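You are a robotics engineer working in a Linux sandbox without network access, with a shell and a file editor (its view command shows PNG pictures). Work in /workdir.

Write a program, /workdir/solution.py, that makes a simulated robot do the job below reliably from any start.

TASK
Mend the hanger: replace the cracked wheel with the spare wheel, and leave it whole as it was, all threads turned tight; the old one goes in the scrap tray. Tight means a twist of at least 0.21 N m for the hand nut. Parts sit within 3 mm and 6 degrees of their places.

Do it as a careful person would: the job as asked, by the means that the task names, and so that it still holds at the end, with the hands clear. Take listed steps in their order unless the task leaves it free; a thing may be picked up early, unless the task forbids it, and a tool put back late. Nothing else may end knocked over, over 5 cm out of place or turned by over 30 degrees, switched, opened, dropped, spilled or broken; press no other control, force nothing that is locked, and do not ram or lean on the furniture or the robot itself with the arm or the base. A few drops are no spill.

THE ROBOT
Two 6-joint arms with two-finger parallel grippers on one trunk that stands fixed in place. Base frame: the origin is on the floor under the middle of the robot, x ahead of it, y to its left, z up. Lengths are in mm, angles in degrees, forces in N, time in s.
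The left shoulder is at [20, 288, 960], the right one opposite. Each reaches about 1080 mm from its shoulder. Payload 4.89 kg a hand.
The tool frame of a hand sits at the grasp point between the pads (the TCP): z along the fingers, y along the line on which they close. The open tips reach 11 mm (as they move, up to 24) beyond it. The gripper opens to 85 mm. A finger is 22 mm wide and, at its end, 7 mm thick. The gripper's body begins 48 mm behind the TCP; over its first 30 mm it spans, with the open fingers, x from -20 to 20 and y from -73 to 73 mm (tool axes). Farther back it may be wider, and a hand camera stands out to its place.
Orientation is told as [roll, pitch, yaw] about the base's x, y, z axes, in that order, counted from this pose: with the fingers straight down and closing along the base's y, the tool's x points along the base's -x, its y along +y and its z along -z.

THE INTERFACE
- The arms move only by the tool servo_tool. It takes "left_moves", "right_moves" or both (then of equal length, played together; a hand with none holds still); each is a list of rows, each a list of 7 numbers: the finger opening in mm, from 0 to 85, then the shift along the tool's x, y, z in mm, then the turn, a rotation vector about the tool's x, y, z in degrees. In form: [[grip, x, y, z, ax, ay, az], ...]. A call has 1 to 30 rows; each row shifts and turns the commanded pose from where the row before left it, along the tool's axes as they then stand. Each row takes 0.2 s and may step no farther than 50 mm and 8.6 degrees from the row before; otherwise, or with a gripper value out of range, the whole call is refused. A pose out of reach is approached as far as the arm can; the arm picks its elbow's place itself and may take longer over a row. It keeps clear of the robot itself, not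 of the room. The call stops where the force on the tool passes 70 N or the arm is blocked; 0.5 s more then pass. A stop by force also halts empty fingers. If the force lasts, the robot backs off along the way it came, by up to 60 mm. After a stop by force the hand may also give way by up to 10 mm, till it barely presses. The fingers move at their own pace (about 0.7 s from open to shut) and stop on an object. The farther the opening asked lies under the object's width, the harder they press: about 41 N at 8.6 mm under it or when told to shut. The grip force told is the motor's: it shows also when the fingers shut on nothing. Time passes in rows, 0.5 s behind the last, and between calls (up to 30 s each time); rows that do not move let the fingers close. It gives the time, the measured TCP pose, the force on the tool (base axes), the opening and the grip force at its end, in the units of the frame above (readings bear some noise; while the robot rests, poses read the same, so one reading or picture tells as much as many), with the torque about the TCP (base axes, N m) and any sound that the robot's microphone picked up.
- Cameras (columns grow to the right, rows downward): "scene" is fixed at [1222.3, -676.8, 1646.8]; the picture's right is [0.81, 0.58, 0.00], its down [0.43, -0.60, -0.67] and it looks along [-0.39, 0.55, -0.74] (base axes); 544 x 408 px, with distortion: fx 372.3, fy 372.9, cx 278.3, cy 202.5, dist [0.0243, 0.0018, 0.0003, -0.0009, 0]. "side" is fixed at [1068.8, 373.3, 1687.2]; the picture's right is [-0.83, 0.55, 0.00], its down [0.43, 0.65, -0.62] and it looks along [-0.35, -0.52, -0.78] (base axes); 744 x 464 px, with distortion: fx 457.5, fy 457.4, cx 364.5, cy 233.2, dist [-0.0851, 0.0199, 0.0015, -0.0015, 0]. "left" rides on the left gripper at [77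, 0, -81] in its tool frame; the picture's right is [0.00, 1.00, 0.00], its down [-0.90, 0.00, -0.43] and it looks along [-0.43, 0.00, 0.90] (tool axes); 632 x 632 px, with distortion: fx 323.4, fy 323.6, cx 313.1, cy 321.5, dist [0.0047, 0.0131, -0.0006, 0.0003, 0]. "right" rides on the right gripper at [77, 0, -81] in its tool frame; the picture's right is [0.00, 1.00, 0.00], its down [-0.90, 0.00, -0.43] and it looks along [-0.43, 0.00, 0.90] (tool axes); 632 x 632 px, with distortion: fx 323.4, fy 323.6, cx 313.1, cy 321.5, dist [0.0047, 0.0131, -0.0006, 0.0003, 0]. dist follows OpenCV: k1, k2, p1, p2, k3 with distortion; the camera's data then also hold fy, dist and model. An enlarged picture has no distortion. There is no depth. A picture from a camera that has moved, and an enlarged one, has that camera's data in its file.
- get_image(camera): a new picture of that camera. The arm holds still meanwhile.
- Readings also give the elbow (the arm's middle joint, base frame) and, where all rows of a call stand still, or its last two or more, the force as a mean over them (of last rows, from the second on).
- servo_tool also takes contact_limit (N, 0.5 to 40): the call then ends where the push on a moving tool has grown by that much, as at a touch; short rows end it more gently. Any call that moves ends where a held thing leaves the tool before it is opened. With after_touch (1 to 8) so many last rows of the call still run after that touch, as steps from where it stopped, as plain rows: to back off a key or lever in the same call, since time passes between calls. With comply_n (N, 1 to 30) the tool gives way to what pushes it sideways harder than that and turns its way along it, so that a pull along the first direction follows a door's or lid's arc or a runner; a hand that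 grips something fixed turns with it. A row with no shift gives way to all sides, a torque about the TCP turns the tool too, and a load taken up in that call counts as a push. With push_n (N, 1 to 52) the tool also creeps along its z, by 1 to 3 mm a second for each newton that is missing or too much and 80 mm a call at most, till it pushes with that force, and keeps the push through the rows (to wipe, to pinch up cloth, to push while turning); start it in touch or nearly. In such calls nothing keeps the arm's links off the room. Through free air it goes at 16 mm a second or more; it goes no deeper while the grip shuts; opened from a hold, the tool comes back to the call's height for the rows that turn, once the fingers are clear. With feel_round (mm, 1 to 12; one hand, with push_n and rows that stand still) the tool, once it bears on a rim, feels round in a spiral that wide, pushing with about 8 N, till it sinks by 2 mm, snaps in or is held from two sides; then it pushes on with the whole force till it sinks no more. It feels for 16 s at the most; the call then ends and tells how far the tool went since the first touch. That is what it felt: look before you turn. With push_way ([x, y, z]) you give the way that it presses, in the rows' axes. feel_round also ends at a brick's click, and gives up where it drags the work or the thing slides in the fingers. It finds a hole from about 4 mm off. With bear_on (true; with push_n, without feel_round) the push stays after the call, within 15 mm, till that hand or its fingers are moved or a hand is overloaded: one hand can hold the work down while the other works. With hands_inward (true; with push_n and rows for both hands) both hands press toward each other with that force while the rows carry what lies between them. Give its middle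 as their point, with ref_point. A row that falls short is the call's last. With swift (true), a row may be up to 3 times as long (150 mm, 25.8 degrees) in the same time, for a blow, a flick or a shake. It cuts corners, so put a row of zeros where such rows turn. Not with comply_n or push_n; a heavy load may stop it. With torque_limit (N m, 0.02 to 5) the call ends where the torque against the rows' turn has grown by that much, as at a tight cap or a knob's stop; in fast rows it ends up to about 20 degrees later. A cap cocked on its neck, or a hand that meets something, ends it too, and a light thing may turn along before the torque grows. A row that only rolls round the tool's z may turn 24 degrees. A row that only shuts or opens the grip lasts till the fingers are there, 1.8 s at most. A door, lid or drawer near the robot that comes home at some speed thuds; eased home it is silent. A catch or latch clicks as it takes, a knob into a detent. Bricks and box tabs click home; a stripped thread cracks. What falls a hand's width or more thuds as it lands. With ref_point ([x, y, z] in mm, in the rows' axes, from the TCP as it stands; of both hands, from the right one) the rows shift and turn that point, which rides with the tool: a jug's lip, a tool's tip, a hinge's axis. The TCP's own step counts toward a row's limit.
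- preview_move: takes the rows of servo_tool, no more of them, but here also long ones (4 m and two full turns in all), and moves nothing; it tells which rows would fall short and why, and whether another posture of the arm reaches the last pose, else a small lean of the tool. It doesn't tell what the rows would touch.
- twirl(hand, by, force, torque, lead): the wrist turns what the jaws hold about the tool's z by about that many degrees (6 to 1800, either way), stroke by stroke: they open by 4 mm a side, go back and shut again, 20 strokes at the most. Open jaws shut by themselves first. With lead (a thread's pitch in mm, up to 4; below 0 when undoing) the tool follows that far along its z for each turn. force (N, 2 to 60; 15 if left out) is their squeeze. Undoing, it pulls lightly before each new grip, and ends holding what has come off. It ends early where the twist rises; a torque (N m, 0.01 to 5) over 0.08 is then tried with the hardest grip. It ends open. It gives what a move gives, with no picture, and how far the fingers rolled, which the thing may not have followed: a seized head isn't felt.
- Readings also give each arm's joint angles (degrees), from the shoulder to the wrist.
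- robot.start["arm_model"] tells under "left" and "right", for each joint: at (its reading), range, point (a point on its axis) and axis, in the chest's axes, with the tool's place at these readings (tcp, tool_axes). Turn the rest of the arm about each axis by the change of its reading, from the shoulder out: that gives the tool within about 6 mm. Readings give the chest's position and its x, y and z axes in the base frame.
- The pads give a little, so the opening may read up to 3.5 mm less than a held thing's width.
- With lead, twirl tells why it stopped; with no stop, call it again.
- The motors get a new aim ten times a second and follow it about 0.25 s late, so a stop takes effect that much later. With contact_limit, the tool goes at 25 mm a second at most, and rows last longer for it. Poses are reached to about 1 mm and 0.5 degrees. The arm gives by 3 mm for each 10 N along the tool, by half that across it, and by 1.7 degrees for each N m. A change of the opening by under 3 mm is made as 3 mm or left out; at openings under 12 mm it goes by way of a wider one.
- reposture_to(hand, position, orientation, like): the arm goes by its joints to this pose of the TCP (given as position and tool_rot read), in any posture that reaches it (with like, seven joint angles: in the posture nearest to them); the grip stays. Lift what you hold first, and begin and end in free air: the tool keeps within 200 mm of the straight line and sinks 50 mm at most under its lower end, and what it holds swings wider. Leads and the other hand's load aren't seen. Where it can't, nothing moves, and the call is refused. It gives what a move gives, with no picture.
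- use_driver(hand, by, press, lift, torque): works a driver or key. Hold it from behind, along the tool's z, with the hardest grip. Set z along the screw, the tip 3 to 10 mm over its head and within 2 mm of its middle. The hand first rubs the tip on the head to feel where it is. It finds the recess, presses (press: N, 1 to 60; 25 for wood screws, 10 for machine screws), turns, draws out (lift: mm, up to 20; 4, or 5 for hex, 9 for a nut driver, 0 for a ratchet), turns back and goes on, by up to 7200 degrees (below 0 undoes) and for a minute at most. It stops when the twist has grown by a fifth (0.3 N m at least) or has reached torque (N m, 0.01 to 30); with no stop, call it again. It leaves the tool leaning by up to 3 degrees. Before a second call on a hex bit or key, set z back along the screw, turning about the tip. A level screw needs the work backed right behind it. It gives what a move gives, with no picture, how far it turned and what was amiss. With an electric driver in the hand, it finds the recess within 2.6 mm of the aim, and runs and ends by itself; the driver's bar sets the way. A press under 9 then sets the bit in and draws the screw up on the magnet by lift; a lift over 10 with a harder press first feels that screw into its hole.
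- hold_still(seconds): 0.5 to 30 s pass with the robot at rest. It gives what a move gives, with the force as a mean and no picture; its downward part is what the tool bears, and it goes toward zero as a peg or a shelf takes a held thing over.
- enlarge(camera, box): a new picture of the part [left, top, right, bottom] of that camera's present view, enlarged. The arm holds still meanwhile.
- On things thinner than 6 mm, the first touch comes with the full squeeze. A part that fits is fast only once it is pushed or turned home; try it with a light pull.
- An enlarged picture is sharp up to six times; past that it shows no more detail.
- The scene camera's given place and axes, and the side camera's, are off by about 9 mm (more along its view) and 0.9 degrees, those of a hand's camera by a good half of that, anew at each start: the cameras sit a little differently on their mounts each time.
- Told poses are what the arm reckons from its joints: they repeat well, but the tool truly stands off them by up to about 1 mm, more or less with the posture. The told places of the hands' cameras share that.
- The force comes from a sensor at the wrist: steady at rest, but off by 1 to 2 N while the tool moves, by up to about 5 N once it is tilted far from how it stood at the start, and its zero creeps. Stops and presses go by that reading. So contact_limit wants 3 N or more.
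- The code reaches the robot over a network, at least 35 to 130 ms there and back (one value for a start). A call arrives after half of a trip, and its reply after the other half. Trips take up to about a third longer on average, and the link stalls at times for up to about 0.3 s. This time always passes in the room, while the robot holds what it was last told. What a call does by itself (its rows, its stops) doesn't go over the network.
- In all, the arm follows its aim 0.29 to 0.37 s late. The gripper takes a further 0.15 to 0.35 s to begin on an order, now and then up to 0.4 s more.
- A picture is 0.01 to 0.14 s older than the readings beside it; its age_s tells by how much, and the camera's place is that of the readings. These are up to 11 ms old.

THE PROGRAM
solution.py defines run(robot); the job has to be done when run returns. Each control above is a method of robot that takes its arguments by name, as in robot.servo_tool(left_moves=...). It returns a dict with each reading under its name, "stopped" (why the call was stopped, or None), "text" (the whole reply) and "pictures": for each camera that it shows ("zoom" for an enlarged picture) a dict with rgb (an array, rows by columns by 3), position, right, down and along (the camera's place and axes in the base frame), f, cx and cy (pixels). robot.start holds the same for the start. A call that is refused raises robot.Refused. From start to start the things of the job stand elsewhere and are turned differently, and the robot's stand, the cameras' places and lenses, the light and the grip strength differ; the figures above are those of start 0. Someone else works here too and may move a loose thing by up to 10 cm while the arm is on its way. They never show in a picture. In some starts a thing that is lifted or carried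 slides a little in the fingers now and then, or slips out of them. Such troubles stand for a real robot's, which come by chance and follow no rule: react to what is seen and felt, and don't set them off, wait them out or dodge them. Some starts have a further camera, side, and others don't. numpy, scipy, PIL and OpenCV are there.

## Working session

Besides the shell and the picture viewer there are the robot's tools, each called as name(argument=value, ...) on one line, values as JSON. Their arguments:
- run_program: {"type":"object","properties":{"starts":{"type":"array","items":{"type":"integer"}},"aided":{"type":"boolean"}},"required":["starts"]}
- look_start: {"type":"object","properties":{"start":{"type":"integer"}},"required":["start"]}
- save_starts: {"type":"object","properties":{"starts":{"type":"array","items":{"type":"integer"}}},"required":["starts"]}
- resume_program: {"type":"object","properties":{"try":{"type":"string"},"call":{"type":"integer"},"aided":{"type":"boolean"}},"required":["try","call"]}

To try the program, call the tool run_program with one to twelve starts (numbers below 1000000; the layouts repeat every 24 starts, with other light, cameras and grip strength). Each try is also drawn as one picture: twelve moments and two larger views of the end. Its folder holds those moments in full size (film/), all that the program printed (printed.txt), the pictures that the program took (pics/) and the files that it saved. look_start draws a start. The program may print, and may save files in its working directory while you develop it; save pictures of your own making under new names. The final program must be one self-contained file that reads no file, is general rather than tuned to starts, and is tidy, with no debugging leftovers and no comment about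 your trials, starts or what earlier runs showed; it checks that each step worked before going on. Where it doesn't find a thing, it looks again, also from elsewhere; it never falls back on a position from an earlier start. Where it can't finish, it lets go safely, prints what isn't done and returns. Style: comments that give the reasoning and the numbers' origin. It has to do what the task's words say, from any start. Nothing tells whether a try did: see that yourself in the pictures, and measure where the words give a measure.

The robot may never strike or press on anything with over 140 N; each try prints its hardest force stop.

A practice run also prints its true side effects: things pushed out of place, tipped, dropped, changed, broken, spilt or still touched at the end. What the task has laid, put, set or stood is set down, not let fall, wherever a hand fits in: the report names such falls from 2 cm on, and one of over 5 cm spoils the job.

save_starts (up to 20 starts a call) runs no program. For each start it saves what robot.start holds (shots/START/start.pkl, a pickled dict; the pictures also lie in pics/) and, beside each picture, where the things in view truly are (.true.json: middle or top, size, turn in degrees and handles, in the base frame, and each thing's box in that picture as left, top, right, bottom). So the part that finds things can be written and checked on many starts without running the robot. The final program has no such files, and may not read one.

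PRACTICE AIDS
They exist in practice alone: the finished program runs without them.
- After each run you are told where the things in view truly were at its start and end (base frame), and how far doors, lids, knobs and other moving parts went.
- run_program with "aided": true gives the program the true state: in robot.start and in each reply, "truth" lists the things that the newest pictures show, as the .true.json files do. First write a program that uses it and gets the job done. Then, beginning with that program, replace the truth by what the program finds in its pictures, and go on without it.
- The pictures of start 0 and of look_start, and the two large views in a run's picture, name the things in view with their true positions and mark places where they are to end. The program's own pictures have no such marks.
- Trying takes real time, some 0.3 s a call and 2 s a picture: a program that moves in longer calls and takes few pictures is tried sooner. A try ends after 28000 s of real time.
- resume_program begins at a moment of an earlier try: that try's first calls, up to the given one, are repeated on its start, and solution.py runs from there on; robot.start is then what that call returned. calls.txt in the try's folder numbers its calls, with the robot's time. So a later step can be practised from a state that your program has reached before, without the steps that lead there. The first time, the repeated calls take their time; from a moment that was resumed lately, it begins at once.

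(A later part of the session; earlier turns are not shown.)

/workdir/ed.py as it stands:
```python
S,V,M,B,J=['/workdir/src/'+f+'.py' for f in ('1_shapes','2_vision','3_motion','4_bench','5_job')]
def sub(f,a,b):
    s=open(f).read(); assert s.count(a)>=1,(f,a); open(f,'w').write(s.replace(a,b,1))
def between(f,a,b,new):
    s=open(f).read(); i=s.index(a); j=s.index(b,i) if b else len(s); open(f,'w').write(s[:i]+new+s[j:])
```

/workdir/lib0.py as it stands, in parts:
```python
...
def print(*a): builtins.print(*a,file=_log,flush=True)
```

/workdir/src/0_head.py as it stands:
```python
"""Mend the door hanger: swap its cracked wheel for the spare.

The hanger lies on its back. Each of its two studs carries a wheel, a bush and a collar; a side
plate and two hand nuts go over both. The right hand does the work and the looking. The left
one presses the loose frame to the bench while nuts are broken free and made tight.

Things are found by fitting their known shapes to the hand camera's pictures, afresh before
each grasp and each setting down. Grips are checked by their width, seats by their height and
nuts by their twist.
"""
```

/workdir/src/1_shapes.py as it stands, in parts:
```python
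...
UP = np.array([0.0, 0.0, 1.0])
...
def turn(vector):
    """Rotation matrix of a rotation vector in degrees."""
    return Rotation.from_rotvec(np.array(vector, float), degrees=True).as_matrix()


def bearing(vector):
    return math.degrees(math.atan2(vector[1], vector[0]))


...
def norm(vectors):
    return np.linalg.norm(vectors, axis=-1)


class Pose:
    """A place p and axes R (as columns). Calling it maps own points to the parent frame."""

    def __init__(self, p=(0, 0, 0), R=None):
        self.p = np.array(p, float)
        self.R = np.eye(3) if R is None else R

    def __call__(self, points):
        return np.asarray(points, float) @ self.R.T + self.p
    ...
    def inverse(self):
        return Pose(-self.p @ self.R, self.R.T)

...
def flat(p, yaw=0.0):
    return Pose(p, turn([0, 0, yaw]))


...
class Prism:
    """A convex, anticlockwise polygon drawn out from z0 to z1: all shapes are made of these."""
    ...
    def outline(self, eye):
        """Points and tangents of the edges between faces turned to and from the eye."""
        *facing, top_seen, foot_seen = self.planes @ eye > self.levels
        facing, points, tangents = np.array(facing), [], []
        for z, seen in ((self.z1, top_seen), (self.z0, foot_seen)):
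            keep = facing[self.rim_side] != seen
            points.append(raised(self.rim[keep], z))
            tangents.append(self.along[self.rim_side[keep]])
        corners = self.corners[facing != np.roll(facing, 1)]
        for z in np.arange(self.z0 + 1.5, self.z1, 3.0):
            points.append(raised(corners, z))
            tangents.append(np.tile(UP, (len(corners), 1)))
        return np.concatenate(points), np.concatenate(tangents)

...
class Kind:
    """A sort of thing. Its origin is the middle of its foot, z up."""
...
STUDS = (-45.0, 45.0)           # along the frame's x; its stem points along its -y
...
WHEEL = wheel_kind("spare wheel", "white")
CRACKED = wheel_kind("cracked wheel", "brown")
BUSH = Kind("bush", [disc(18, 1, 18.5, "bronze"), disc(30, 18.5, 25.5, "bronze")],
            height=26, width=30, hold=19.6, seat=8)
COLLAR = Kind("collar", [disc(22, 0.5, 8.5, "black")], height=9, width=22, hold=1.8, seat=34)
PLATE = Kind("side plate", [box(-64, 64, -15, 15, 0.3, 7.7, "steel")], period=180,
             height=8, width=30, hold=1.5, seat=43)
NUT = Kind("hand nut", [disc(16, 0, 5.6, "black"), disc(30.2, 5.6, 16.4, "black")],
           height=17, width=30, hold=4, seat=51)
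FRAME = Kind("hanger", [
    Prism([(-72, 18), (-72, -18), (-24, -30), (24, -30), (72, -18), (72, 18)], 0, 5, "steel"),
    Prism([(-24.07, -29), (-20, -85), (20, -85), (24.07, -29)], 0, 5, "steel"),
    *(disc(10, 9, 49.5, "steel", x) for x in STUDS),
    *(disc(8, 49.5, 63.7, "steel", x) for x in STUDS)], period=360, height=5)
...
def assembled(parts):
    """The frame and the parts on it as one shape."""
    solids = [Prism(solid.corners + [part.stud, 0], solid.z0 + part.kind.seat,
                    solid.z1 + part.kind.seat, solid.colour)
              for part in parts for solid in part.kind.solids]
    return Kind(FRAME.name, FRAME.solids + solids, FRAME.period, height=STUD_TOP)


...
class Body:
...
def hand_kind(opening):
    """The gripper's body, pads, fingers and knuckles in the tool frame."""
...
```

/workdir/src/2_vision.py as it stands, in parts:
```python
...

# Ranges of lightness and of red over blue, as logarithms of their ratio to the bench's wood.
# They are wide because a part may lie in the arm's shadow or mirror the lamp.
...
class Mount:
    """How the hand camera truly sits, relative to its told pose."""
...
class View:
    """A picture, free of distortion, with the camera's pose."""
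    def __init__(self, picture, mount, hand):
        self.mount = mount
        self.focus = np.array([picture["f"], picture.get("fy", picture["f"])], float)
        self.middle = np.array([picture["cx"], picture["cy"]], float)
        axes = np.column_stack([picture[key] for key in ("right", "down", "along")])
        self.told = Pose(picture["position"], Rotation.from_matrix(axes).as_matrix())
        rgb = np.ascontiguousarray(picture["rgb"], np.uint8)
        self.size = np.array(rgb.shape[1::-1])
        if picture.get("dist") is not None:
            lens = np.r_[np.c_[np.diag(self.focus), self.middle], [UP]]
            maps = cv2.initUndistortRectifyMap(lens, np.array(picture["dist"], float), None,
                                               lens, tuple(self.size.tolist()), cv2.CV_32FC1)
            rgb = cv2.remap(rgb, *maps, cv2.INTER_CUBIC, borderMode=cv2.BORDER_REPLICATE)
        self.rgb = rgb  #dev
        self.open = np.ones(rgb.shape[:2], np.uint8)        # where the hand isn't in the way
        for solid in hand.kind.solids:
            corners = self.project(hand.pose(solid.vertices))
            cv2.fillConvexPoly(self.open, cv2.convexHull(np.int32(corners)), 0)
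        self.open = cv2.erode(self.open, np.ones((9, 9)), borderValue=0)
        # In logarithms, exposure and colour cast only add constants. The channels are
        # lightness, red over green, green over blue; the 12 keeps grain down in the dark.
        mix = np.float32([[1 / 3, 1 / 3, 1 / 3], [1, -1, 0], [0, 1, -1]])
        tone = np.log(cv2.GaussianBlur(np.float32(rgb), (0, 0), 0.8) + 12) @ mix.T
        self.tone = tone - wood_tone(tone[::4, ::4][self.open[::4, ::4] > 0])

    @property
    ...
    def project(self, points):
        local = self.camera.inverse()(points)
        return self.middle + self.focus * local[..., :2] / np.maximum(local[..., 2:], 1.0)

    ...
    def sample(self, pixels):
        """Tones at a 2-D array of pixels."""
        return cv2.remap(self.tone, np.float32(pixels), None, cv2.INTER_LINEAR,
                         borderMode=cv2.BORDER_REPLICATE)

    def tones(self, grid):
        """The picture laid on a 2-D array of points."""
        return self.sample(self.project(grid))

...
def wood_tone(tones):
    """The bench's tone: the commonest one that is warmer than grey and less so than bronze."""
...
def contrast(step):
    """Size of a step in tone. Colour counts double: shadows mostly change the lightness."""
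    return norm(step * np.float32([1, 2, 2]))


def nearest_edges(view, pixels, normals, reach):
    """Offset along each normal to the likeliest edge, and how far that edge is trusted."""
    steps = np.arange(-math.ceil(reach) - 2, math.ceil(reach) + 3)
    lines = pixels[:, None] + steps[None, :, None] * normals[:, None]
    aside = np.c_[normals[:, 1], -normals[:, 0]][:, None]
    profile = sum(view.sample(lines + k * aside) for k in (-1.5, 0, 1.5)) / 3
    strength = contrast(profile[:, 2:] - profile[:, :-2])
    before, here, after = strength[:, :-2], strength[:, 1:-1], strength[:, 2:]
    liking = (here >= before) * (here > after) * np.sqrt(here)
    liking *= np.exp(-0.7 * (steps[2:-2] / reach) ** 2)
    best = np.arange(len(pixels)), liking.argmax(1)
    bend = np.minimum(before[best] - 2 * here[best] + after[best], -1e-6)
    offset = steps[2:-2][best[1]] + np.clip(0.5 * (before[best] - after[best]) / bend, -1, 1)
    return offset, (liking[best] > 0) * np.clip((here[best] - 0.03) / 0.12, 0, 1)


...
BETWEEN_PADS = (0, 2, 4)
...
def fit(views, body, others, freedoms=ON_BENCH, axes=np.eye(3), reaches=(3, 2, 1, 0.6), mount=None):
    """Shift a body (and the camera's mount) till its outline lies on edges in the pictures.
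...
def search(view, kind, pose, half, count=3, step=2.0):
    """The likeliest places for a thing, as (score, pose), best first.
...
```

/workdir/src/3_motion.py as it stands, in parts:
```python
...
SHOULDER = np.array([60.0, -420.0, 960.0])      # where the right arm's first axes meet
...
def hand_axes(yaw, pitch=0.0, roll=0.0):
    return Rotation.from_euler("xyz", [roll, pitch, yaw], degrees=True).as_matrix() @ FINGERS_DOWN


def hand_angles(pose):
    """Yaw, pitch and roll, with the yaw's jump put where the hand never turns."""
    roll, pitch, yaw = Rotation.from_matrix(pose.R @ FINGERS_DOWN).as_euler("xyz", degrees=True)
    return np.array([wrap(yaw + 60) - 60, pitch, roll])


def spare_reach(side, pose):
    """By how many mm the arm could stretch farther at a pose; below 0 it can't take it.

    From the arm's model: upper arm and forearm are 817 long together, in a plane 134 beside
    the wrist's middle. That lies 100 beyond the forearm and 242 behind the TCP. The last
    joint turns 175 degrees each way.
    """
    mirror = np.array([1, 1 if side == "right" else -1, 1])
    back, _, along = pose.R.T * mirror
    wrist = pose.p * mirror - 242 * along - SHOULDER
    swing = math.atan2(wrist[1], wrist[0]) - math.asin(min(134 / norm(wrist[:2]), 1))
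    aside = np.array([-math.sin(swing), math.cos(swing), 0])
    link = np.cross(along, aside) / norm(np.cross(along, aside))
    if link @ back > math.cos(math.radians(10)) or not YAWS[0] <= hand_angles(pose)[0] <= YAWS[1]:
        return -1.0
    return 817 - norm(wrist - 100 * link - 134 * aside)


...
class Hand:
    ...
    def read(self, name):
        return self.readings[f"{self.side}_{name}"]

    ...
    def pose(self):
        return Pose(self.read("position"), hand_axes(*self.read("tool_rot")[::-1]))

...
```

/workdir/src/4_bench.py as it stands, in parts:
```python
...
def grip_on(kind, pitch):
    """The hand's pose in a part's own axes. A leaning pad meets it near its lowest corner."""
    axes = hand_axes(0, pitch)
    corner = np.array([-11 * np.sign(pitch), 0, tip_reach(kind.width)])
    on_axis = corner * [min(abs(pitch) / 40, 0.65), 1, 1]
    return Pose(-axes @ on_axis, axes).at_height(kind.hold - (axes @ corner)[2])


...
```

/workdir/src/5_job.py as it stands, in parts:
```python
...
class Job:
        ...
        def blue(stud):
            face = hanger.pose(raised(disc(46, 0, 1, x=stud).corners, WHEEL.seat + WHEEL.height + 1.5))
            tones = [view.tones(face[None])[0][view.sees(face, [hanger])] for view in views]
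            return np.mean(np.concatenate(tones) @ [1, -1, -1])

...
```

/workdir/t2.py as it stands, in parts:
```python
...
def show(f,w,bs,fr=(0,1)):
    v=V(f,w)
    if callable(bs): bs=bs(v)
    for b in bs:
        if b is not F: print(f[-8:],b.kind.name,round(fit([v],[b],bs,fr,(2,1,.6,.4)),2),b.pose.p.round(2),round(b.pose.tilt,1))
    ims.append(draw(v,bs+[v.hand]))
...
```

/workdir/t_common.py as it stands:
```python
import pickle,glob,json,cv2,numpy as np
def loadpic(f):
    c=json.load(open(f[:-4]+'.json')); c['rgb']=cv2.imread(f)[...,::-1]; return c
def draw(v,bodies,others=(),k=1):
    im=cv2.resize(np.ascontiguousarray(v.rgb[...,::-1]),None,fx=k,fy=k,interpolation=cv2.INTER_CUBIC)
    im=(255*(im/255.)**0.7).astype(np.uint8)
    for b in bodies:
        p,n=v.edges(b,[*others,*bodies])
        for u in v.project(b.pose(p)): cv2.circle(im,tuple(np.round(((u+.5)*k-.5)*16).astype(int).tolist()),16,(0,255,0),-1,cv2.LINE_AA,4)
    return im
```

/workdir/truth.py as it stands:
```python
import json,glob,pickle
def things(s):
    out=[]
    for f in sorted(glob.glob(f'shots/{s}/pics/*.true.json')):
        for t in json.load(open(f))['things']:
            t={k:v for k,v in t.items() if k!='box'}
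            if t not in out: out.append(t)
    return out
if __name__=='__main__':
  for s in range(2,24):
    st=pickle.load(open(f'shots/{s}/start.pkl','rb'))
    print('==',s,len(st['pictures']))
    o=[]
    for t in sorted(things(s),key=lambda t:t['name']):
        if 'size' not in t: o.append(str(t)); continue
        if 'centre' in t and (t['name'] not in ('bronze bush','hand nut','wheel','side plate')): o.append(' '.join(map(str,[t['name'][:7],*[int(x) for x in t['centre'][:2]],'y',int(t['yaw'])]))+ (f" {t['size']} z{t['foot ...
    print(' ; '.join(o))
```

View /tmp/m.png

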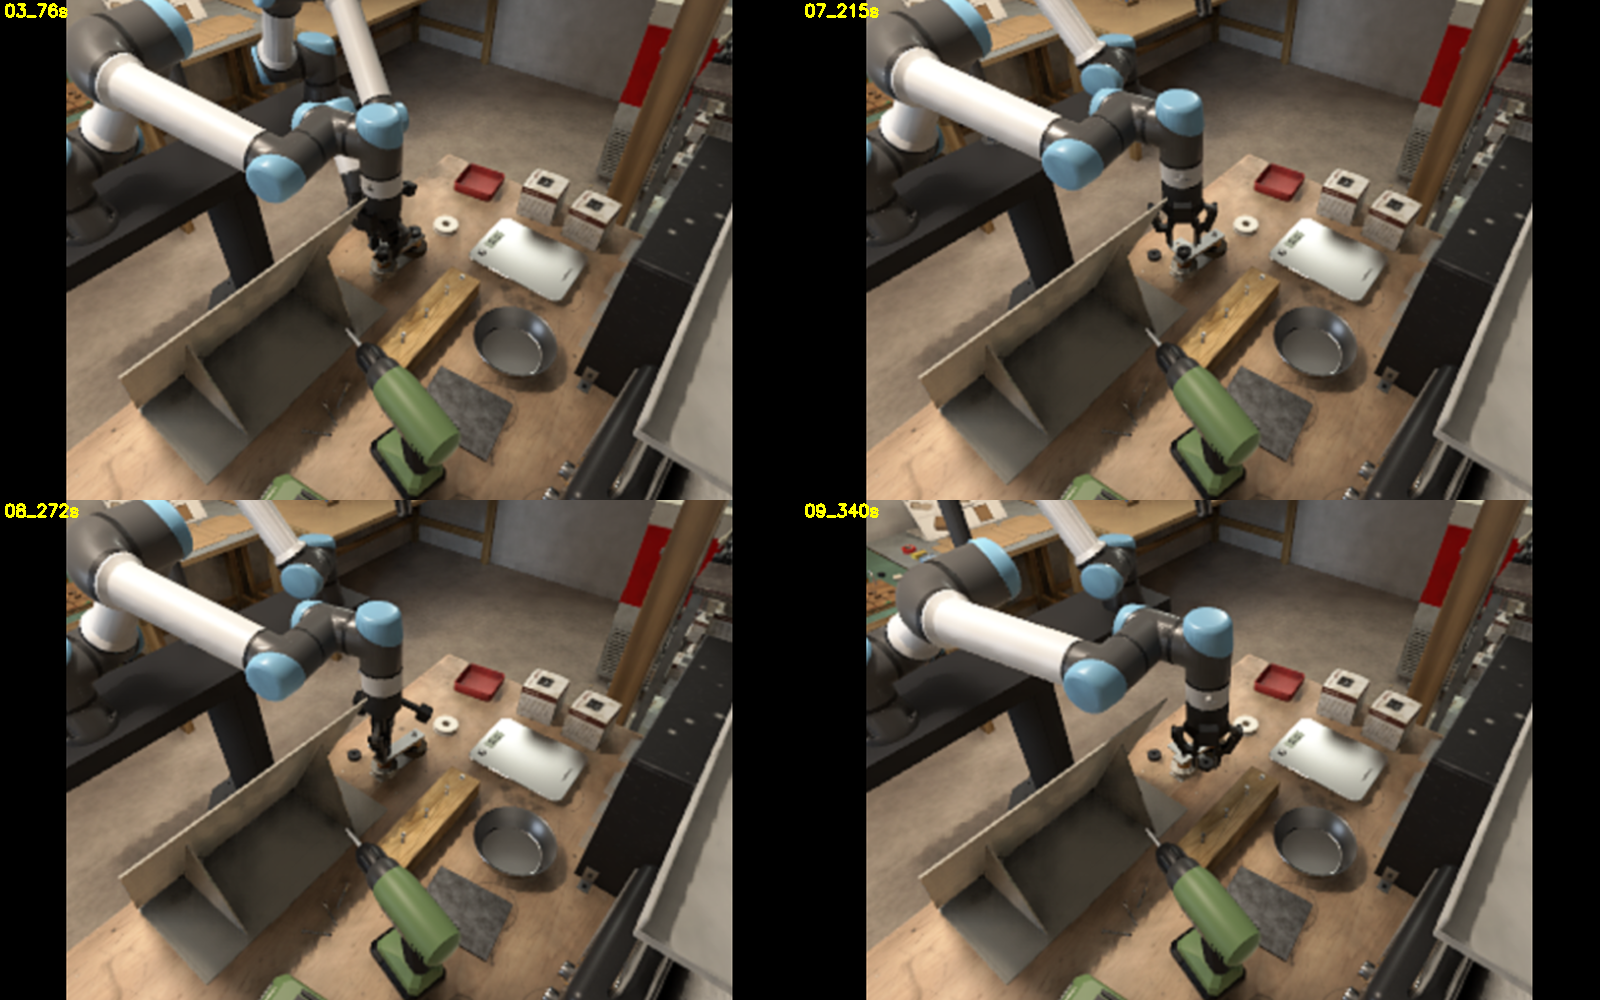

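```bash
cd /workdir && python3 - <<'E'
from ed import *
between(M,'def spare_reach','def way','''def arm_points(side, pose):
    """For a hand pose: the wrist's middle, the wrist's next joint, the forearm's end, the
    elbow and the shoulder.

    From the arm's model: the wrist's middle is 242 behind the TCP and 100 from the next joint.
    Upper arm (425) and forearm (392) work in an upright plane 134 beside these two.
    """
    mirror = np.array([1, 1 if side == "right" else -1, 1])
    along = pose.R[:, 2] * mirror
    wrist = pose.p * mirror - 242 * along - SHOULDER
    swing = math.atan2(wrist[1], wrist[0]) - math.asin(min(134 / norm(wrist[:2]), 1))
    aside = np.array([-math.sin(swing), math.cos(swing), 0])
    joint = wrist - 100 * unit(np.cross(along, aside))
    end = joint - 134 * aside
    bend = np.clip((425 ** 2 + end @ end - 392 ** 2) / (2 * 425 * norm(end)), -1, 1)
    elbow = 425 * turn(-aside * math.degrees(math.acos(bend))) @ unit(end)
    return (np.array([wrist, joint, end, elbow, 0 * UP]) + SHOULDER) * mirror


def spare_reach(side, pose):
    """By how many mm the arm could stretch farther at a pose; below 0 it can't take it."""
    wrist, joint, end, _, shoulder = arm_points(side, pose)
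    at_stop = unit(wrist - joint) @ pose.R[:, 0] > math.cos(math.radians(10))   # of the last joint
    if at_stop or not YAWS[0] <= hand_angles(pose)[0] <= YAWS[1]:
        return -1.0
    return 425 + 392 - norm(end - shoulder)


def arm_axis(side, pose):
    """Points along the middle of wrist and forearm, and in the cap where they meet."""
    wrist, joint, end, elbow, _ = arm_points(side, pose)
    return np.concatenate([np.linspace(wrist, joint, 5), np.linspace(end, elbow, 20),
                           np.linspace(joint, end + 25 * unit(end - joint), 9)])


''')
sub(S,'''class Pose:''','''def unit(vector):
    return vector / (norm(vector) + 1e-9)


class Pose:''')
sub(M,'''YAWS =''','''ARM_RADIUS = 42.0
YAWS =''')
E
cat > t10.py <<'E'
import os,sys,time
exec(''.join(open('src/'+f).read() for f in sorted(os.listdir('src')) if f[0].isdigit()))
from truth import things
def leaf(s):
    T={t['name']:t for t in things(s) if 'centre' in t}
    if 'door hanger leaflet' not in T: return None,None
    L=T['door hanger leaflet'];F=T['side plate']
    return flat([*L['centre'][:2],860],L['yaw'])([[a,-96+u*.454,u*.891] for a in range(-210,211,5) for u in (*range(0,297,10),297)]),flat([*F['centre'][:2],860],F['yaw'])
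def d(L,p,a=(0,0)): return round(cKDTree(L).query(arm_axis('right',Pose(p,hand_axes(*a))))[0].min())
L,_=leaf(1)
print('hit',d(L,(859.4,-138.2,905.1)),[ (z,d(L,(859.4,-138.2,z))) for z in (915,925,935)],'safe',d(L,(785,-120,939)),d(L,(708,-130,887)), '013',d(L,(863.4,-110.4,941.4)))
for s in range(24):
    L,H=leaf(s)
    if L is not None: print(s,'nutB',d(L,H([45,0,78])),'wheelA',d(L,H([-45,0,29])),'wheelB',d(L,H([45,0,29])),'plate',d(L,H([0,0,68])),end=' | ')
E
python3 t10.py; echo; ./lg 013_start1 | grep -B3 -A3 '^380.9'; grep leaflet runs/014_start*/log.txt | grep -v '\[(' | cut -c1-120
```

```text
hit 25 [(915, 34), (925, 44), (935, 53)] safe 95 107 013 59
0 nutB 105 wheelA 66 wheelB 83 plate 92 | 1 nutB 94 wheelA 44 wheelB 72 plate 77 | 2 nutB 86 wheelA 132 wheelB 65 plate 105 | 3 nutB 154 wheelA 181 wheelB 134 plate 166 | 4 nutB 126 wheelA 107 wheelB 104 plate 120 | 5 nutB 113 wheelA 92 wheelB 96 plate 112 | 6 nutB 128 wheelA 108 wheelB 105 plate 117 | 8 nutB 96 wheelA 79 wheelB 72 plate 93 | 9 nutB 119 wheelA 148 wheelB 98 plate 132 | 10 nutB 141 wheelA 95 wheelB 118 plate 118 | 11 nutB 116 wheelA 101 wheelB 100 plate 119 | 12 nutB 88 wheelA 75 wheelB 69 plate 92 | 13 nutB 65 wheelA 25 wheelB 34 plate 52 | 14 nutB 126 wheelA 77 wheelB 104 plate 101 | 16 nutB 79 wheelA 76 wheelB 53 plate 71 | 17 nutB 94 wheelA 131 wheelB 72 plate 113 | 18 nutB 125 wheelA 85 wheelB 103 plate 111 | 20 nutB 161 wheelA 130 wheelB 139 plate 146 | 21 nutB 114 wheelA 73 wheelB 98 plate 122 | 22 nutB 86 wheelA 43 wheelB 61 plate 72 | 23 nutB 84 wheelA 70 wheelB 59 plate 83 | 
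360.0 confirm hanger 0.88 [792.6 -75.4 860.6] -99.8 moved [-1.5 0.8 0.0] (TRUE [792.2 -75.7] -98.0)
369.2 gripped side plate 30.0 35.7 [-0.9 0.3 0.4]
372.8 in hand side plate 0.56 [-1.1 -0.0 0.3] 6.8 [863.5 -111.4 938.6] (TRUE side plate [863.0 -112.0 945.0] 4)
380.9    stop right [863.4 -110.4 941.4] [-0.2 0.8 -2.8] [-0.11 -0.02 -0.04] row 14 (right hand): the arm was blocked (forearm on something outside); the commanded pose i
380.9 MISHAP something is in the way of the side plate
384.0 in hand side plate 0.56 [-1.2 0.0 -0.0] 6.7 [864.1 -111.7 938.1] (TRUE side plate [864.0 -112.0 945.0] 4)
388.4    stop right [861.3 -111.0 941.0] [-0.5 0.5 -2.0] [-0.06 -0.03 -0.05] row 14 (right hand): the arm was blocked (forearm on something outside); the commanded pose i
388.4 MISHAP something is in the way of the side plate
runs/014_start1/log.txt:10.2 leaflet 1.0 [[667.0, -196.4, 856.0]]
runs/014_start1/log.txt:38.1 leaflet 1.0 [[667.2, -190.8, 860.6]]
runs/014_start11/log.txt:10.4 leaflet 1.0 [[800.8, -227.6, 848.6]]
runs/014_start11/log.txt:39.2 leaflet 1.0 [[785.7, -223.1, 860.5]]
runs/014_start6/log.txt:12.4 leaflet 1.0 [[720.6, -422.4, 860.1]]
runs/014_start6/log.txt:41.4 leaflet 1.0 [[722.1, -420.9, 861.2]]
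```

```bash
cd /workdir && ./lg 014_start6 150 | grep -E 'calibrated|confirm hanger|in hand|lowered' | head -34; ls runs/014_start6/pics | grep png | tr '\n' ' ' | sed 's/.png//g; s/_zoom/z/g; s/_right/r/g'; grep -E 'enlarge' runs/014_start6/calls.txt | head -24 | tr '\n' ';' | sed 's/ s enlarge//g'
```

```text
41.4 calibrated 0.79 [837.1 -230.9 861.2] -89.37 [1.0 -4.4 3.6] [-0.1 -0.2 -0.3] (TRUE [837.5 -230.4] -89.0)
50.6 confirm hanger 0.78 [836.7 -230.8 861.2] -89.4 moved [-0.4 0.1 0.0] (TRUE [837.5 -230.4] -89.0)
68.3 confirm hanger 0.81 [837.0 -230.6 861.2] -89.3 moved [0.3 0.2 0.0] (TRUE [837.5 -230.4] -89.0)
82.9 confirm hanger 0.73 [836.9 -230.7 861.2] -89.4 moved [-0.1 -0.1 0.0] (TRUE [837.5 -230.4] -89.0)
106.4 confirm hanger 0.83 [837.2 -230.9 861.2] -89.4 moved [0.3 -0.2 0.0] (TRUE [837.5 -230.4] -89.0)
199.0 in hand hand nut 1.0 [-0.4 -0.0 0.4] 1.1 [765.7 -165.9 938.6] (TRUE hand nut [766.0 -166.0 946.0] 0)
208.0 lowered hand nut -0.2 [0.7 0.4 -0.2] [0.5 1.2 0.8]
213.8 confirm hanger 0.86 [837.5 -230.7 861.2] -89.2 moved [0.3 0.2 0.0] (TRUE [837.5 -230.4] -89.0)
313.7 in hand hand nut 0.91 [-0.3 -0.0 -0.3] 0.3 [900.2 -359.8 939.4] (TRUE hand nut [901.0 -360.0 947.0] 0)
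319.1 lowered hand nut -0.2 [0.5 0.4 -0.2] [0.0 0.3 0.8]
324.5 confirm hanger 0.81 [837.3 -230.5 861.2] -89.2 moved [-0.2 0.2 0.0] (TRUE [837.5 -230.4] -89.0)
336.6 in hand side plate 0.86 [-0.8 0.0 -1.4] 0.9 [794.6 -339.4 939.8] (TRUE side plate [795.0 -339.0 943.0] 0)
345.5 lowered side plate -0.3 [0.6 -1.3 -0.3] [0.2 0.4 -1.4]
351.5 confirm hanger 0.71 [837.5 -231.0 861.2] -89.2 moved [0.2 -0.5 0.0] (TRUE [837.5 -230.4] -89.0)
364.5 in hand collar 1.0 [-0.9 0.0 1.2] 0.6 [867.7 -125.6 939.6] (TRUE black collar [868.0 -125.0 943.0] 0)
373.5 lowered collar -0.7 [-0.9 -1.0 -0.7] [0.4 0.8 0.4]
379.8 confirm hanger 0.77 [837.3 -231.1 861.2] -89.1 moved [-0.1 -0.1 0.0] (TRUE [837.5 -230.4] -89.0)
395.2 in hand bush 1.0 [-2.0 -0.0 1.9] 2.8 [746.5 -116.3 939.7] (TRUE bronze bush [747.0 -116.0 952.0] 1)
404.3 lowered bush -1.7 [0.5 -0.5 -1.7] [0.3 0.9 0.9]
411.2 confirm hanger 0.71 [837.2 -231.2 861.2] -89.2 moved [-0.1 -0.1 0.0] (TRUE [837.5 -230.4] -89.0)
426.0 in hand cracked wheel 0.69 [1.2 0.0 -1.3] 2.9 [810.6 -55.8 938.6] (TRUE cracked wheel [811.0 -56.0 947.0] 1)
432.8 lowered cracked wheel 2.3 [0.3 0.3 2.3] [0.1 0.7 0.8]
449.7 in hand spare wheel 0.63 [-0.6 -0.0 -0.1] 0.0 [836.2 -186.3 939.9] (TRUE spare wheel [837.0 -187.0 948.0] 0)
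449.7 confirm hanger 0.67 [837.6 -231.7 861.2] -89.5 moved [0.3 -0.5 0.0] (TRUE [837.5 -230.4] -89.0)
458.1 lowered spare wheel -0.3 [0.7 -0.1 -0.3] [0.1 1.0 1.1]
478.4 in hand bush 0.95 [-1.1 0.0 1.6] 2.5 [837.1 -186.4 939.2] (TRUE bronze bush [837.0 -186.0 951.0] 0)
478.4 confirm hanger 0.66 [838.3 -232.3 861.2] -90.0 moved [0.7 -0.5 0.0] (TRUE [837.5 -230.4] -89.0)
487.8 lowered bush 20.0 [0.3 0.5 20.0] [0.5 0.8 -0.8]
508.5 lowered bush -2.8 [-3.0 -0.5 -2.8] [2.0 -2.0 1.0]
512.8 in hand bush 0.92 [-0.2 0.0 -1.2] 2.7 [837.9 -187.3 938.9] (TRUE bronze bush [837.0 -186.0 954.0] 0)
512.8 confirm hanger 0.78 [836.7 -231.2 861.2] -86.2 moved [-1.6 1.1 0.0] (TRUE [837.4 -230.7] -86.0)
528.4 in hand bush 0.94 [-0.4 0.0 -1.7] 4.2 [833.2 -186.3 939.4] (TRUE bronze bush [833.0 -186.0 954.0] 2)
528.4 confirm hanger 0.77 [836.5 -230.6 861.2] -85.6 moved [-0.2 0.6 0.0] (TRUE [836.4 -230.1] -85.0)
539.0 lowered bush -0.3 [-0.4 0.3 -0.3] [0.6 0.5 0.9]
000_left 000r 000_scene 000_side 001r 006r 008r 012r 016r 017z 021z 024z 028z 036z 049z 064z 083z 126z 137z 179z 185z 196z 207z 218z 229z 240z 252z 262z 271z 277z 285z 293z 303r 306z 313r 316z 327z 336z 345z 355z 365z 371z 374r 377z 380r 384z 393z 425z 431z 441z 444r 447z 450r 453z 456r 459z 462r 463r 468z 471r 475z 478r 481z 484r 487z 490r 491r 496z 499r 502z 505r 508z 511r 515z 518r 519r 524z 527r 530z 533r 536z 539r 542z 545r 546r 551z 554r 558z 561r 564z 567r 570z 573r 574r 14 19.9;17 25.2;20 29.1;23 33.1;29 50.6;40 68.3;52 82.9;67 106.5;100 199.0;110 213.9;145 313.8;151 324.6;161 336.6;171 351.6;181 364.6;192 379.9;202 395.3;213 411.3;223 426.1;231 438.1;237 449.7;244 465.4;251 478.5;263 512.9;
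```

```bash
cd /workdir && cat > t11.py <<'E'
import os,sys
exec(''.join(open('src/'+f).read() for f in sorted(os.listdir('src')) if f[0].isdigit()))
from t_common import *
note=lambda *a:None
m=Mount(); m.error=Pose([1.0,-4.4,3.6],turn([-.1,-.2,-.3]))
def case(n,kind,foot,on):
    c=loadpic(f'runs/014_start6/pics/{n}_zoom.png')
    yaw=bearing(np.array(foot)-c['position']); hp=flat(foot,yaw)*grip_on(kind,0)
    v=View(c,m,Body(hand_kind(kind.width),hp)); held=Body(kind,flat(foot,yaw))
    parts=[Body(k,stud=x) for k,x in on]
    out=[]
    for K in (assembled(parts),):
      for p0,y0 in (((837.3,-230.7),-89.2),((838.3,-232.3),-90)):
        h=Body(K,flat([*p0,861.2],y0)); q=fit([v],h,[held]); out.append((round(q,2),h.pose.p[:2].round(1).tolist(),round(h.pose.yaw,1)))
    t=Body(kind,held.pose); q=fit([v],t,[],BETWEEN_PADS,hp.R)
    print(n,out,'held',round(q,2),((t.middle-held.middle)@hp.R).round(1),round(t.pose.tilt,1))
    h.pose=flat([837.3,-230.7,861.2],-89.2)
    return draw(v,[h],[held],1.25)
Bs=[(WHEEL,45),(BUSH,45),(COLLAR,45)]
ims=[case(218,COLLAR,[867.7,-125.6,939.6],Bs+[(CRACKED,-45),(BUSH,-45)]),case(240,BUSH,[746.5,-116.3,939.7],Bs+[(CRACKED,-45)]),case(277,WHEEL,[836.2,-186.3,939.9],Bs),case(293,BUSH,[837.1,-186.4,939.2],Bs+[(WHEEL,-45)])]
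cv2.imwrite('/tmp/m.png',np.hstack(ims[2:]))
E
python3 t11.py
```

```text
218 [(0.73, [836.6, -231.7], -89.6), (0.74, [836.6, -231.7], -89.6)] held 1.0 [-0.9 -0.   1.1] 0.4
240 [(0.58, [836.8, -231.7], -89.9), (0.56, [836.7, -231.8], -90.0)] held 1.0 [-2.   0.   1.9] 2.9
277 [(0.7, [837.3, -231.6], -89.4), (0.7, [837.4, -231.7], -89.5)] held 0.63 [-0.7  0.  -0. ] 0.0
293 [(0.65, [838.1, -232.3], -89.9), (0.67, [838.2, -232.4], -90.0)] held 0.93 [-1.1 -0.   1.7] 2.4
```

View /tmp/m.png

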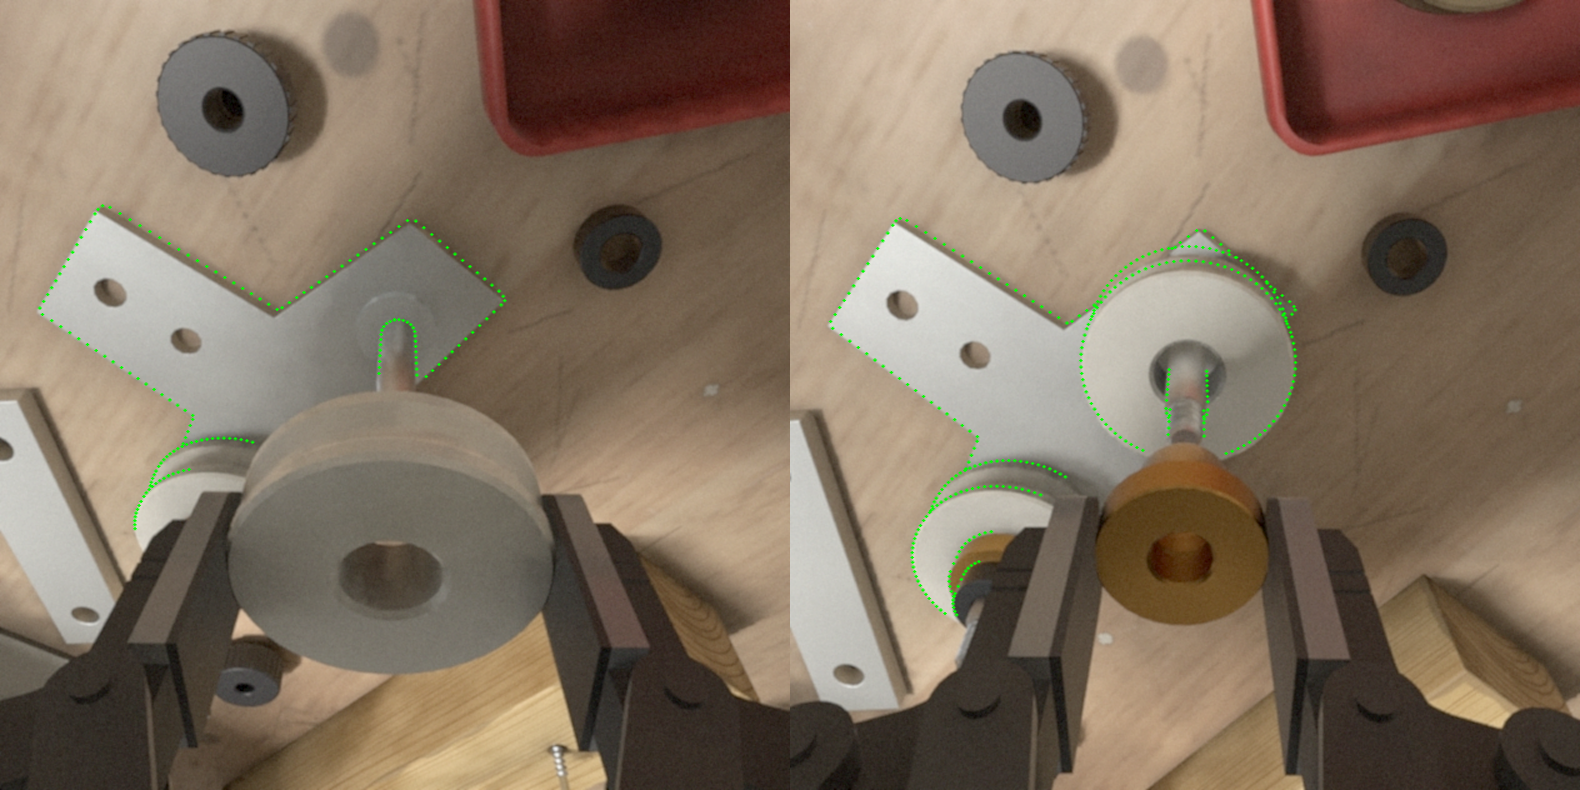

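```bash
cd /workdir && cp -r src src_v1 && python3 - <<'E'
from ed import *
sub(S,'''        for z, seen in ((self.z1, top_seen), (self.z0, foot_seen)):
            keep = facing[self.rim_side] != seen
''','''        # The low walls of bright parts take on the wood's colour, so only their faces show.
        if self.colour in ("steel", "white") and self.z1 - self.z0 < 10 and top_seen != foot_seen:
            facing[:] = False
        for z, seen in ((self.z1, top_seen), (self.z0, foot_seen)):
            keep = facing[self.rim_side] != seen
''')
E
python3 t11.py; python3 - <<'E'
from ed import *
sub(V,'''        mix = np.float32([[1 / 3, 1 / 3, 1 / 3], [1, -1, 0], [0, 1, -1]])
        tone = np.log(cv2.GaussianBlur(np.float32(rgb), (0, 0), 0.8) + 12) @ mix.T
        self.tone = tone - wood_tone(tone[::4, ::4][self.open[::4, ::4] > 0])
''','''        self.light = cv2.GaussianBlur(np.float32(rgb), (0, 0), 0.8) + 12
        self.wood = wood_tone(np.log(self.light[::4, ::4][self.open[::4, ::4] > 0]) @ TONES)
''')
between(V,'''        # In logarithms, exposure''','''        self.light =''','''        # The blur and the added 12 keep the grain down, above all in the dark.
''')
sub(V,'''# Ranges of lightness''','''# A tone is lightness, red over green and green over blue. In logarithms, exposure and colour
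# cast only add constants to these.
TONES = np.float32([[1 / 3, 1 / 3, 1 / 3], [1, -1, 0], [0, 1, -1]]).T
# Ranges of lightness''')
sub(V,'''        """Tones at a 2-D array of pixels."""
        return cv2.remap(self.tone,''','''        """Red, green and blue at a 2-D array of pixels."""
        return cv2.remap(self.light,''')
sub(V,'''        """The picture laid on a 2-D array of points."""
        return self.sample(self.project(grid))''','''        """Tones relative to the wood at a 2-D array of points."""
        return np.log(self.sample(self.project(grid))) @ TONES - self.wood''')
sub(V,'''    strength = contrast(profile[:, 2:] - profile[:, :-2])
''','''    # One divisor for the whole line: a local one would draw blurred edges to their dark side.
    strength = contrast((profile[:, 2:] - profile[:, :-2]) / profile.mean(1)[:, None] @ TONES)
''')
E
python3 t11.py; cat t5.py
```

```text
218 [(0.76, [836.5, -231.6], -89.9), (0.76, [836.5, -231.6], -89.9)] held 1.0 [-0.9 -0.   1.1] 0.4
240 [(0.6, [837.3, -231.7], -89.3), (0.6, [837.3, -231.7], -89.3)] held 1.0 [-2.   0.   1.9] 2.9
277 [(0.89, [836.9, -230.8], -89.0), (0.89, [836.9, -230.8], -89.0)] held 0.68 [ 1.3  0.  -0.9] 0.9
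293 [(0.68, [837.9, -232.0], -89.9), (0.68, [837.9, -232.0], -89.9)] held 0.93 [-1.1 -0.   1.7] 2.4
218 [(0.77, [836.8, -231.4], -89.5), (0.77, [836.8, -231.4], -89.5)] held 1.0 [-0.1  0.   0.1] 0.9
240 [(0.71, [837.2, -231.5], -89.3), (0.69, [837.2, -231.6], -89.3)] held 0.98 [-1.2  0.   1. ] 2.9
277 [(0.88, [837.0, -230.9], -89.0), (0.88, [837.0, -230.9], -89.0)] held 0.73 [ 1.  -0.  -0.6] 1.4
293 [(0.71, [837.9, -232.0], -89.9), (0.71, [837.9, -232.0], -89.9)] held 0.95 [-0.6 -0.   1.1] 2.7
exec(open('src/1_shapes.py').read()+open('src/2_vision.py').read())
from t_common import *; from mont import mont
import time
note=print
ims=[];ims2=[]
parts=[Body(k,None,x) for x in STUDS for k in (BUSH,COLLAR,NUT)]+[Body(PLATE,None,0),Body(CRACKED,None,-45),Body(WHEEL,None,45)]
H=assembled(parts)
for f in sorted(glob.glob('runs/010*/data.pkl')):
    d,touch=pickle.load(open(f,'rb'))
    m=Mount(); A=[View(x[1],m,Body(hand_kind(x[3]),Pose(*x[2]))) for x in d]
    tr={t['name']:t for x in d for t in x[4] if 'centre' in t}
    z=bench_level(A[:3],(800,-80))
    c=search(A[1],H,Pose([800,-120,z]),260); print(f[14:16],z,[round(s,2) for s,p in c])
    h=Body(H,c[0][1]); seen=[]
    for v in A[4::2]:
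        s,h.pose=search(v,H,h.pose,24,1)[0]
        q=fit([v],h,[],(0,1,2,5),reaches=(4,3,2,1,.6)); seen.append(h.pose); 0 and print('   ',round(s,2),round(q,2),h.pose.p.round(1),round(h.pose.yaw,1))
    zt=touch[0][2]-23.9-51
    M=np.concatenate([np.c_[np.eye(3)[:,:2],-v.told.R] for v in A[4::2]])
    sol=np.linalg.lstsq(M,np.concatenate([p.p-zt*UP for p in seen]),rcond=None)[0]
    h.pose=Pose([*sol[:2],zt],h.pose.R); m.error=Pose(sol[2:])
    t0=time.time(); q=fit(A[4::2],h,[],reaches=(5,4,3,2,1,.6,.6),mount=m)
    0 and print('  cal',round(q,2),h.pose.p.round(1),round(h.pose.yaw,1),tr['side plate']['centre'],tr['side plate']['yaw'],m.error.p.round(1),Rotation.from_matrix(m.error.R).as_rotvec(degrees=True).round(2),round(time.time()-t0,1))
    N=Body(Kind('n',[disc(30.2,56.6,67.4,'black',x) for x in(-45,45)]+[box(-64,64,-15,15,43.3,50.7,'steel')]),h.pose); e=m.error
    q=fit(A[4::2],N,[],reaches=(2,1,.6,.6),mount=m); 0 and print('  nuts',round(q,2),N.pose.p.round(1),round(N.pose.yaw,1),m.error.p.round(1),Rotation.from_matrix(m.error.R).as_rotvec(degrees=True).round(2)); m.error=e
    s,p=search(A[2],TRAY,Pose([800,50,zt]),300)[0]; T=Body(TRAY,p); q=fit(A[1:4],T,[]); print('  tray',round(q,2),T.pose.p.round(1),round(T.pose.yaw),tr['scrap tray']['centre'],round(s,2))
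    for w,tp in ((103,1.5),(102,1.5),(103,4),(104,5)):
        B=Body(Kind('t',[Prism(rounded_square(w,8),tp,27.5,'red')]),flat([*tr['scrap tray']['centre'][:2],zt],tr['scrap tray']['yaw'])); print(round(fit(A[1:4],B,[]),2),end=' ')
    if f[14:16]in('30','35'):
        u=A[3].project(T.middle).astype(int)*4; ims.append(draw(A[3],[T],k=4)[u[1]-400:u[1]+400,u[0]-400:u[0]+400])
    from truth import things; t0=time.time(); L=leaflet_points(A[:3],h.pose.p); T=[t for t in things(int(f[14:16])%24) if 'leafl' in t['name']][0]; print(time.time()-t0)
    print('  leaflet',L[:1].round(),T and flat(T['centre'],T['yaw'])([-210,-96,0]).round())
    g=level_grid(h.pose.p,330,2)
    bare=np.any([wooden(v.tones(g))&v.sees(g) for v in A[:4]],0)
    o=cv2.remap(A[1].rgb[...,::-1].copy(),np.float32(A[1].project(g)),None,1); o[bare,1]=255; ims2.append(o)
mont(ims,'/tmp/a.png',2,700);mont(ims2,'/tmp/b.png',3)
```

```bash
cd /workdir && cat > t12.py <<'E'
exec(open('src/0_head.py').read()+open('src/1_shapes.py').read()+open('src/2_vision.py').read())
from t_common import *
parts=[Body(k,None,x) for x in STUDS for k in (BUSH,COLLAR,NUT)]+[Body(PLATE,None,0),Body(CRACKED,None,-45),Body(WHEEL,None,45)]
H=assembled(parts)
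def only(idx): return Kind('x',[Prism(s.corners,s.z0,s.z1,s.colour if i in idx else None) for i,s in enumerate(H.solids)])
print([(i,s.z0,s.z1) for i,s in enumerate(H.solids)])
for f in sorted(glob.glob('runs/010*/data.pkl')):
    d,touch=pickle.load(open(f,'rb'))
    m=Mount(); A=[View(x[1],m,Body(hand_kind(x[3]),Pose(*x[2]))) for x in d]
    tr={t['name']:t for x in d for t in x[4] if 'centre' in t}
    h=Body(H,flat([*tr['side plate']['centre'][:2],860],tr['side plate']['yaw'])); seen=[]
    for v in A[4::2]:
        s,h.pose=search(v,H,h.pose,24,1)[0]
        q=fit([v],h,[],(0,1,2,5),reaches=(4,3,2,1,.6)); seen.append(h.pose)
    zt=touch[0][2]-23.8-51
    M=np.concatenate([np.c_[np.eye(3)[:,:2],-v.told.R] for v in A[4::2]])
    sol=np.linalg.lstsq(M,np.concatenate([p.p-zt*UP for p in seen]),rcond=None)[0]
    h.pose=Pose([*sol[:2],zt],h.pose.R); m.error=Pose(sol[2:])
    q=fit(A[4::2],h,[],reaches=(5,4,3,2,1,.6,.6),mount=m); q2=fit(A[4::2]+A[:3],h,[],mount=m)
    print(f[14:16],round(q,2),h.pose.p.round(1),round(h.pose.yaw,1),tr['side plate']['centre'],tr['side plate']['yaw'])
    for n,idx in (('frame',(0,1)),('studs',(2,3,4,5)),('nuts',(9,10,14,15)),('plate',(16,)),('crack',(17,19)),('wlow',(20,)),('wtop',(22,))):
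        b=Body(only(idx),h.pose); q=fit(A[4::2],b,[],(0,1,2),reaches=(2,1,.6,.6)); print('   ',n,round(q,2),*h.pose.inverse()(b.pose.p).round(1),end=';')
    print()
E
python3 t12.py
```

```text
[(0, 0, 5), (1, 0, 5), (2, 9, 49.5), (3, 9, 49.5), (4, 49.5, 63.7), (5, 49.5, 63.7), (6, 9, 26.5), (7, 26.5, 33.5), (8, 34.5, 42.5), (9, 51, 56.6), (10, 56.6, 67.4), (11, 9, 26.5), (12, 26.5, 33.5), (13, 34.5, 42.5), (14, 51, 56.6), (15, 56.6, 67.4), (16, 43.3, 50.7), (17, 8.5, 11), (18, 11, 23), (19, 23, 25.5), (20, 8.5, 11), (21, 11, 23), (22, 23, 25.5)]
25 0.89 [792.2 -75.9 860.1] -98.8 [792.0, -76.0, 907.0] -99.0
    frame 0.98 0.2 -0.1 -0.2;    studs 0.0 0.0 0.0 0.0;    nuts 0.87 -0.0 -0.1 0.2;    plate 0.9 -0.2 0.0 0.1;    crack 0.87 -0.1 0.0 0.3;    wlow 0.74 0.3 0.0 -0.3;    wtop 0.95 0.1 -0.1 -0.5;
27 0.89 [815.7 -73.9 860.6] -94.7 [815.0, -74.0, 907.0] -95.0
    frame 0.97 0.1 -0.2 0.1;    studs 0.0 0.0 0.0 0.0;    nuts 0.78 -0.1 -0.2 0.6;    plate 0.88 -0.3 -0.0 0.2;    crack 0.87 -0.1 0.0 0.2;    wlow 0.73 0.6 0.3 -2.4;    wtop 0.89 0.3 -0.1 -0.3;
30 0.87 [ 837.1 -230.5  859.9] -89.2 [837.0, -231.0, 907.0] -89.0
    frame 0.98 0.1 -0.1 -0.4;    studs 0.0 0.0 0.0 0.0;    nuts 0.83 -0.1 -0.0 0.1;    plate 0.91 -0.1 -0.1 0.2;    crack 0.84 -0.0 0.1 -0.1;    wlow 0.83 0.2 0.0 -2.3;    wtop 0.9 -0.0 -0.1 -0.4;
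35 0.88 [871.1 -92.8 861.5] -81.6 [871.0, -93.0, 907.0] -82.0
    frame 0.99 0.1 -0.0 -0.5;    studs 0.0 0.0 0.0 0.0;    nuts 0.83 -0.0 -0.2 0.4;    plate 0.89 -0.1 -0.1 0.4;    crack 0.9 -0.1 0.0 0.2;    wlow 0.86 -0.0 0.0 -2.1;    wtop 0.94 -0.0 -0.0 -0.3;
36 0.9 [ 812.4 -202.6  860.4] -73.9 [812.0, -203.0, 907.0] -74.0
    frame 0.98 0.0 -0.1 -0.5;    studs 0.0 0.0 0.0 0.0;    nuts 0.83 0.0 -0.0 0.2;    plate 0.93 -0.0 -0.1 0.2;    crack 0.91 -0.0 0.0 -0.3;    wlow 0.95 0.6 0.3 -1.4;    wtop 0.95 0.1 0.0 -0.8;
45 0.83 [ 721.4 -214.8  860.1] -125.4 [721.0, -215.0, 907.0] -125.0
    frame 0.79 0.1 -0.1 -0.1;    studs 0.0 0.0 0.0 0.0;    nuts 0.71 -0.1 -0.1 0.3;    plate 0.84 -0.2 0.0 0.3;    crack 0.72 -0.0 0.0 -0.1;    wlow 0.66 -1.1 -0.3 0.9;    wtop 0.77 -0.9 -0.3 0.8;
```

```bash
cd /workdir && python3 - <<'E'
from ed import *
sub(S,'''        # The low walls of bright parts take on the wood's colour, so only their faces show.
        if self.colour in ("steel", "white") and''','''        # The low walls of steel plates have the wood's colour, so only their faces show.
        if self.colour == "steel" and''')
sub(S,'''(72, 18)], 0, 5, "steel")''','''(72, 18)], 0, 4.8, "steel")''')
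sub(S,'''(24.07, -29)], 0, 5, "steel")''','''(24.07, -29)], 0, 4.8, "steel")''')
sub('t11.py','''    t=Body(kind,held.pose)''','''    f=Body(FRAME,h.pose); q=fit([v],f,[held]+[Body(p.kind,h.pose*Pose([p.stud,0,p.kind.seat])) for p in parts],reaches=(2,1,.6)); out[1]=('F',round(q,2),f.pose.p[:2].round(1).tolist(),round(f.pose.yaw,1))
    t=Body(kind,held.pose)''')
E
python3 t11.py
```

```text
218 [(0.75, [836.8, -231.4], -89.4), ('F', 0.98, [836.9, -231.3], -89.3)] held 1.0 [-0.1  0.   0.1] 0.9
240 [(0.66, [837.1, -231.6], -89.4), ('F', 1.0, [837.2, -231.6], -89.3)] held 0.98 [-1.2  0.   1. ] 2.9
277 [(0.82, [837.1, -231.0], -89.0), ('F', 0.95, [837.1, -231.0], -89.0)] held 0.64 [-0.9 -0.   0.1] 0.2
293 [(0.61, [837.3, -231.0], -89.0), ('F', 0.93, [837.2, -231.0], -89.0)] held 0.95 [-0.6 -0.   1.1] 2.7
```

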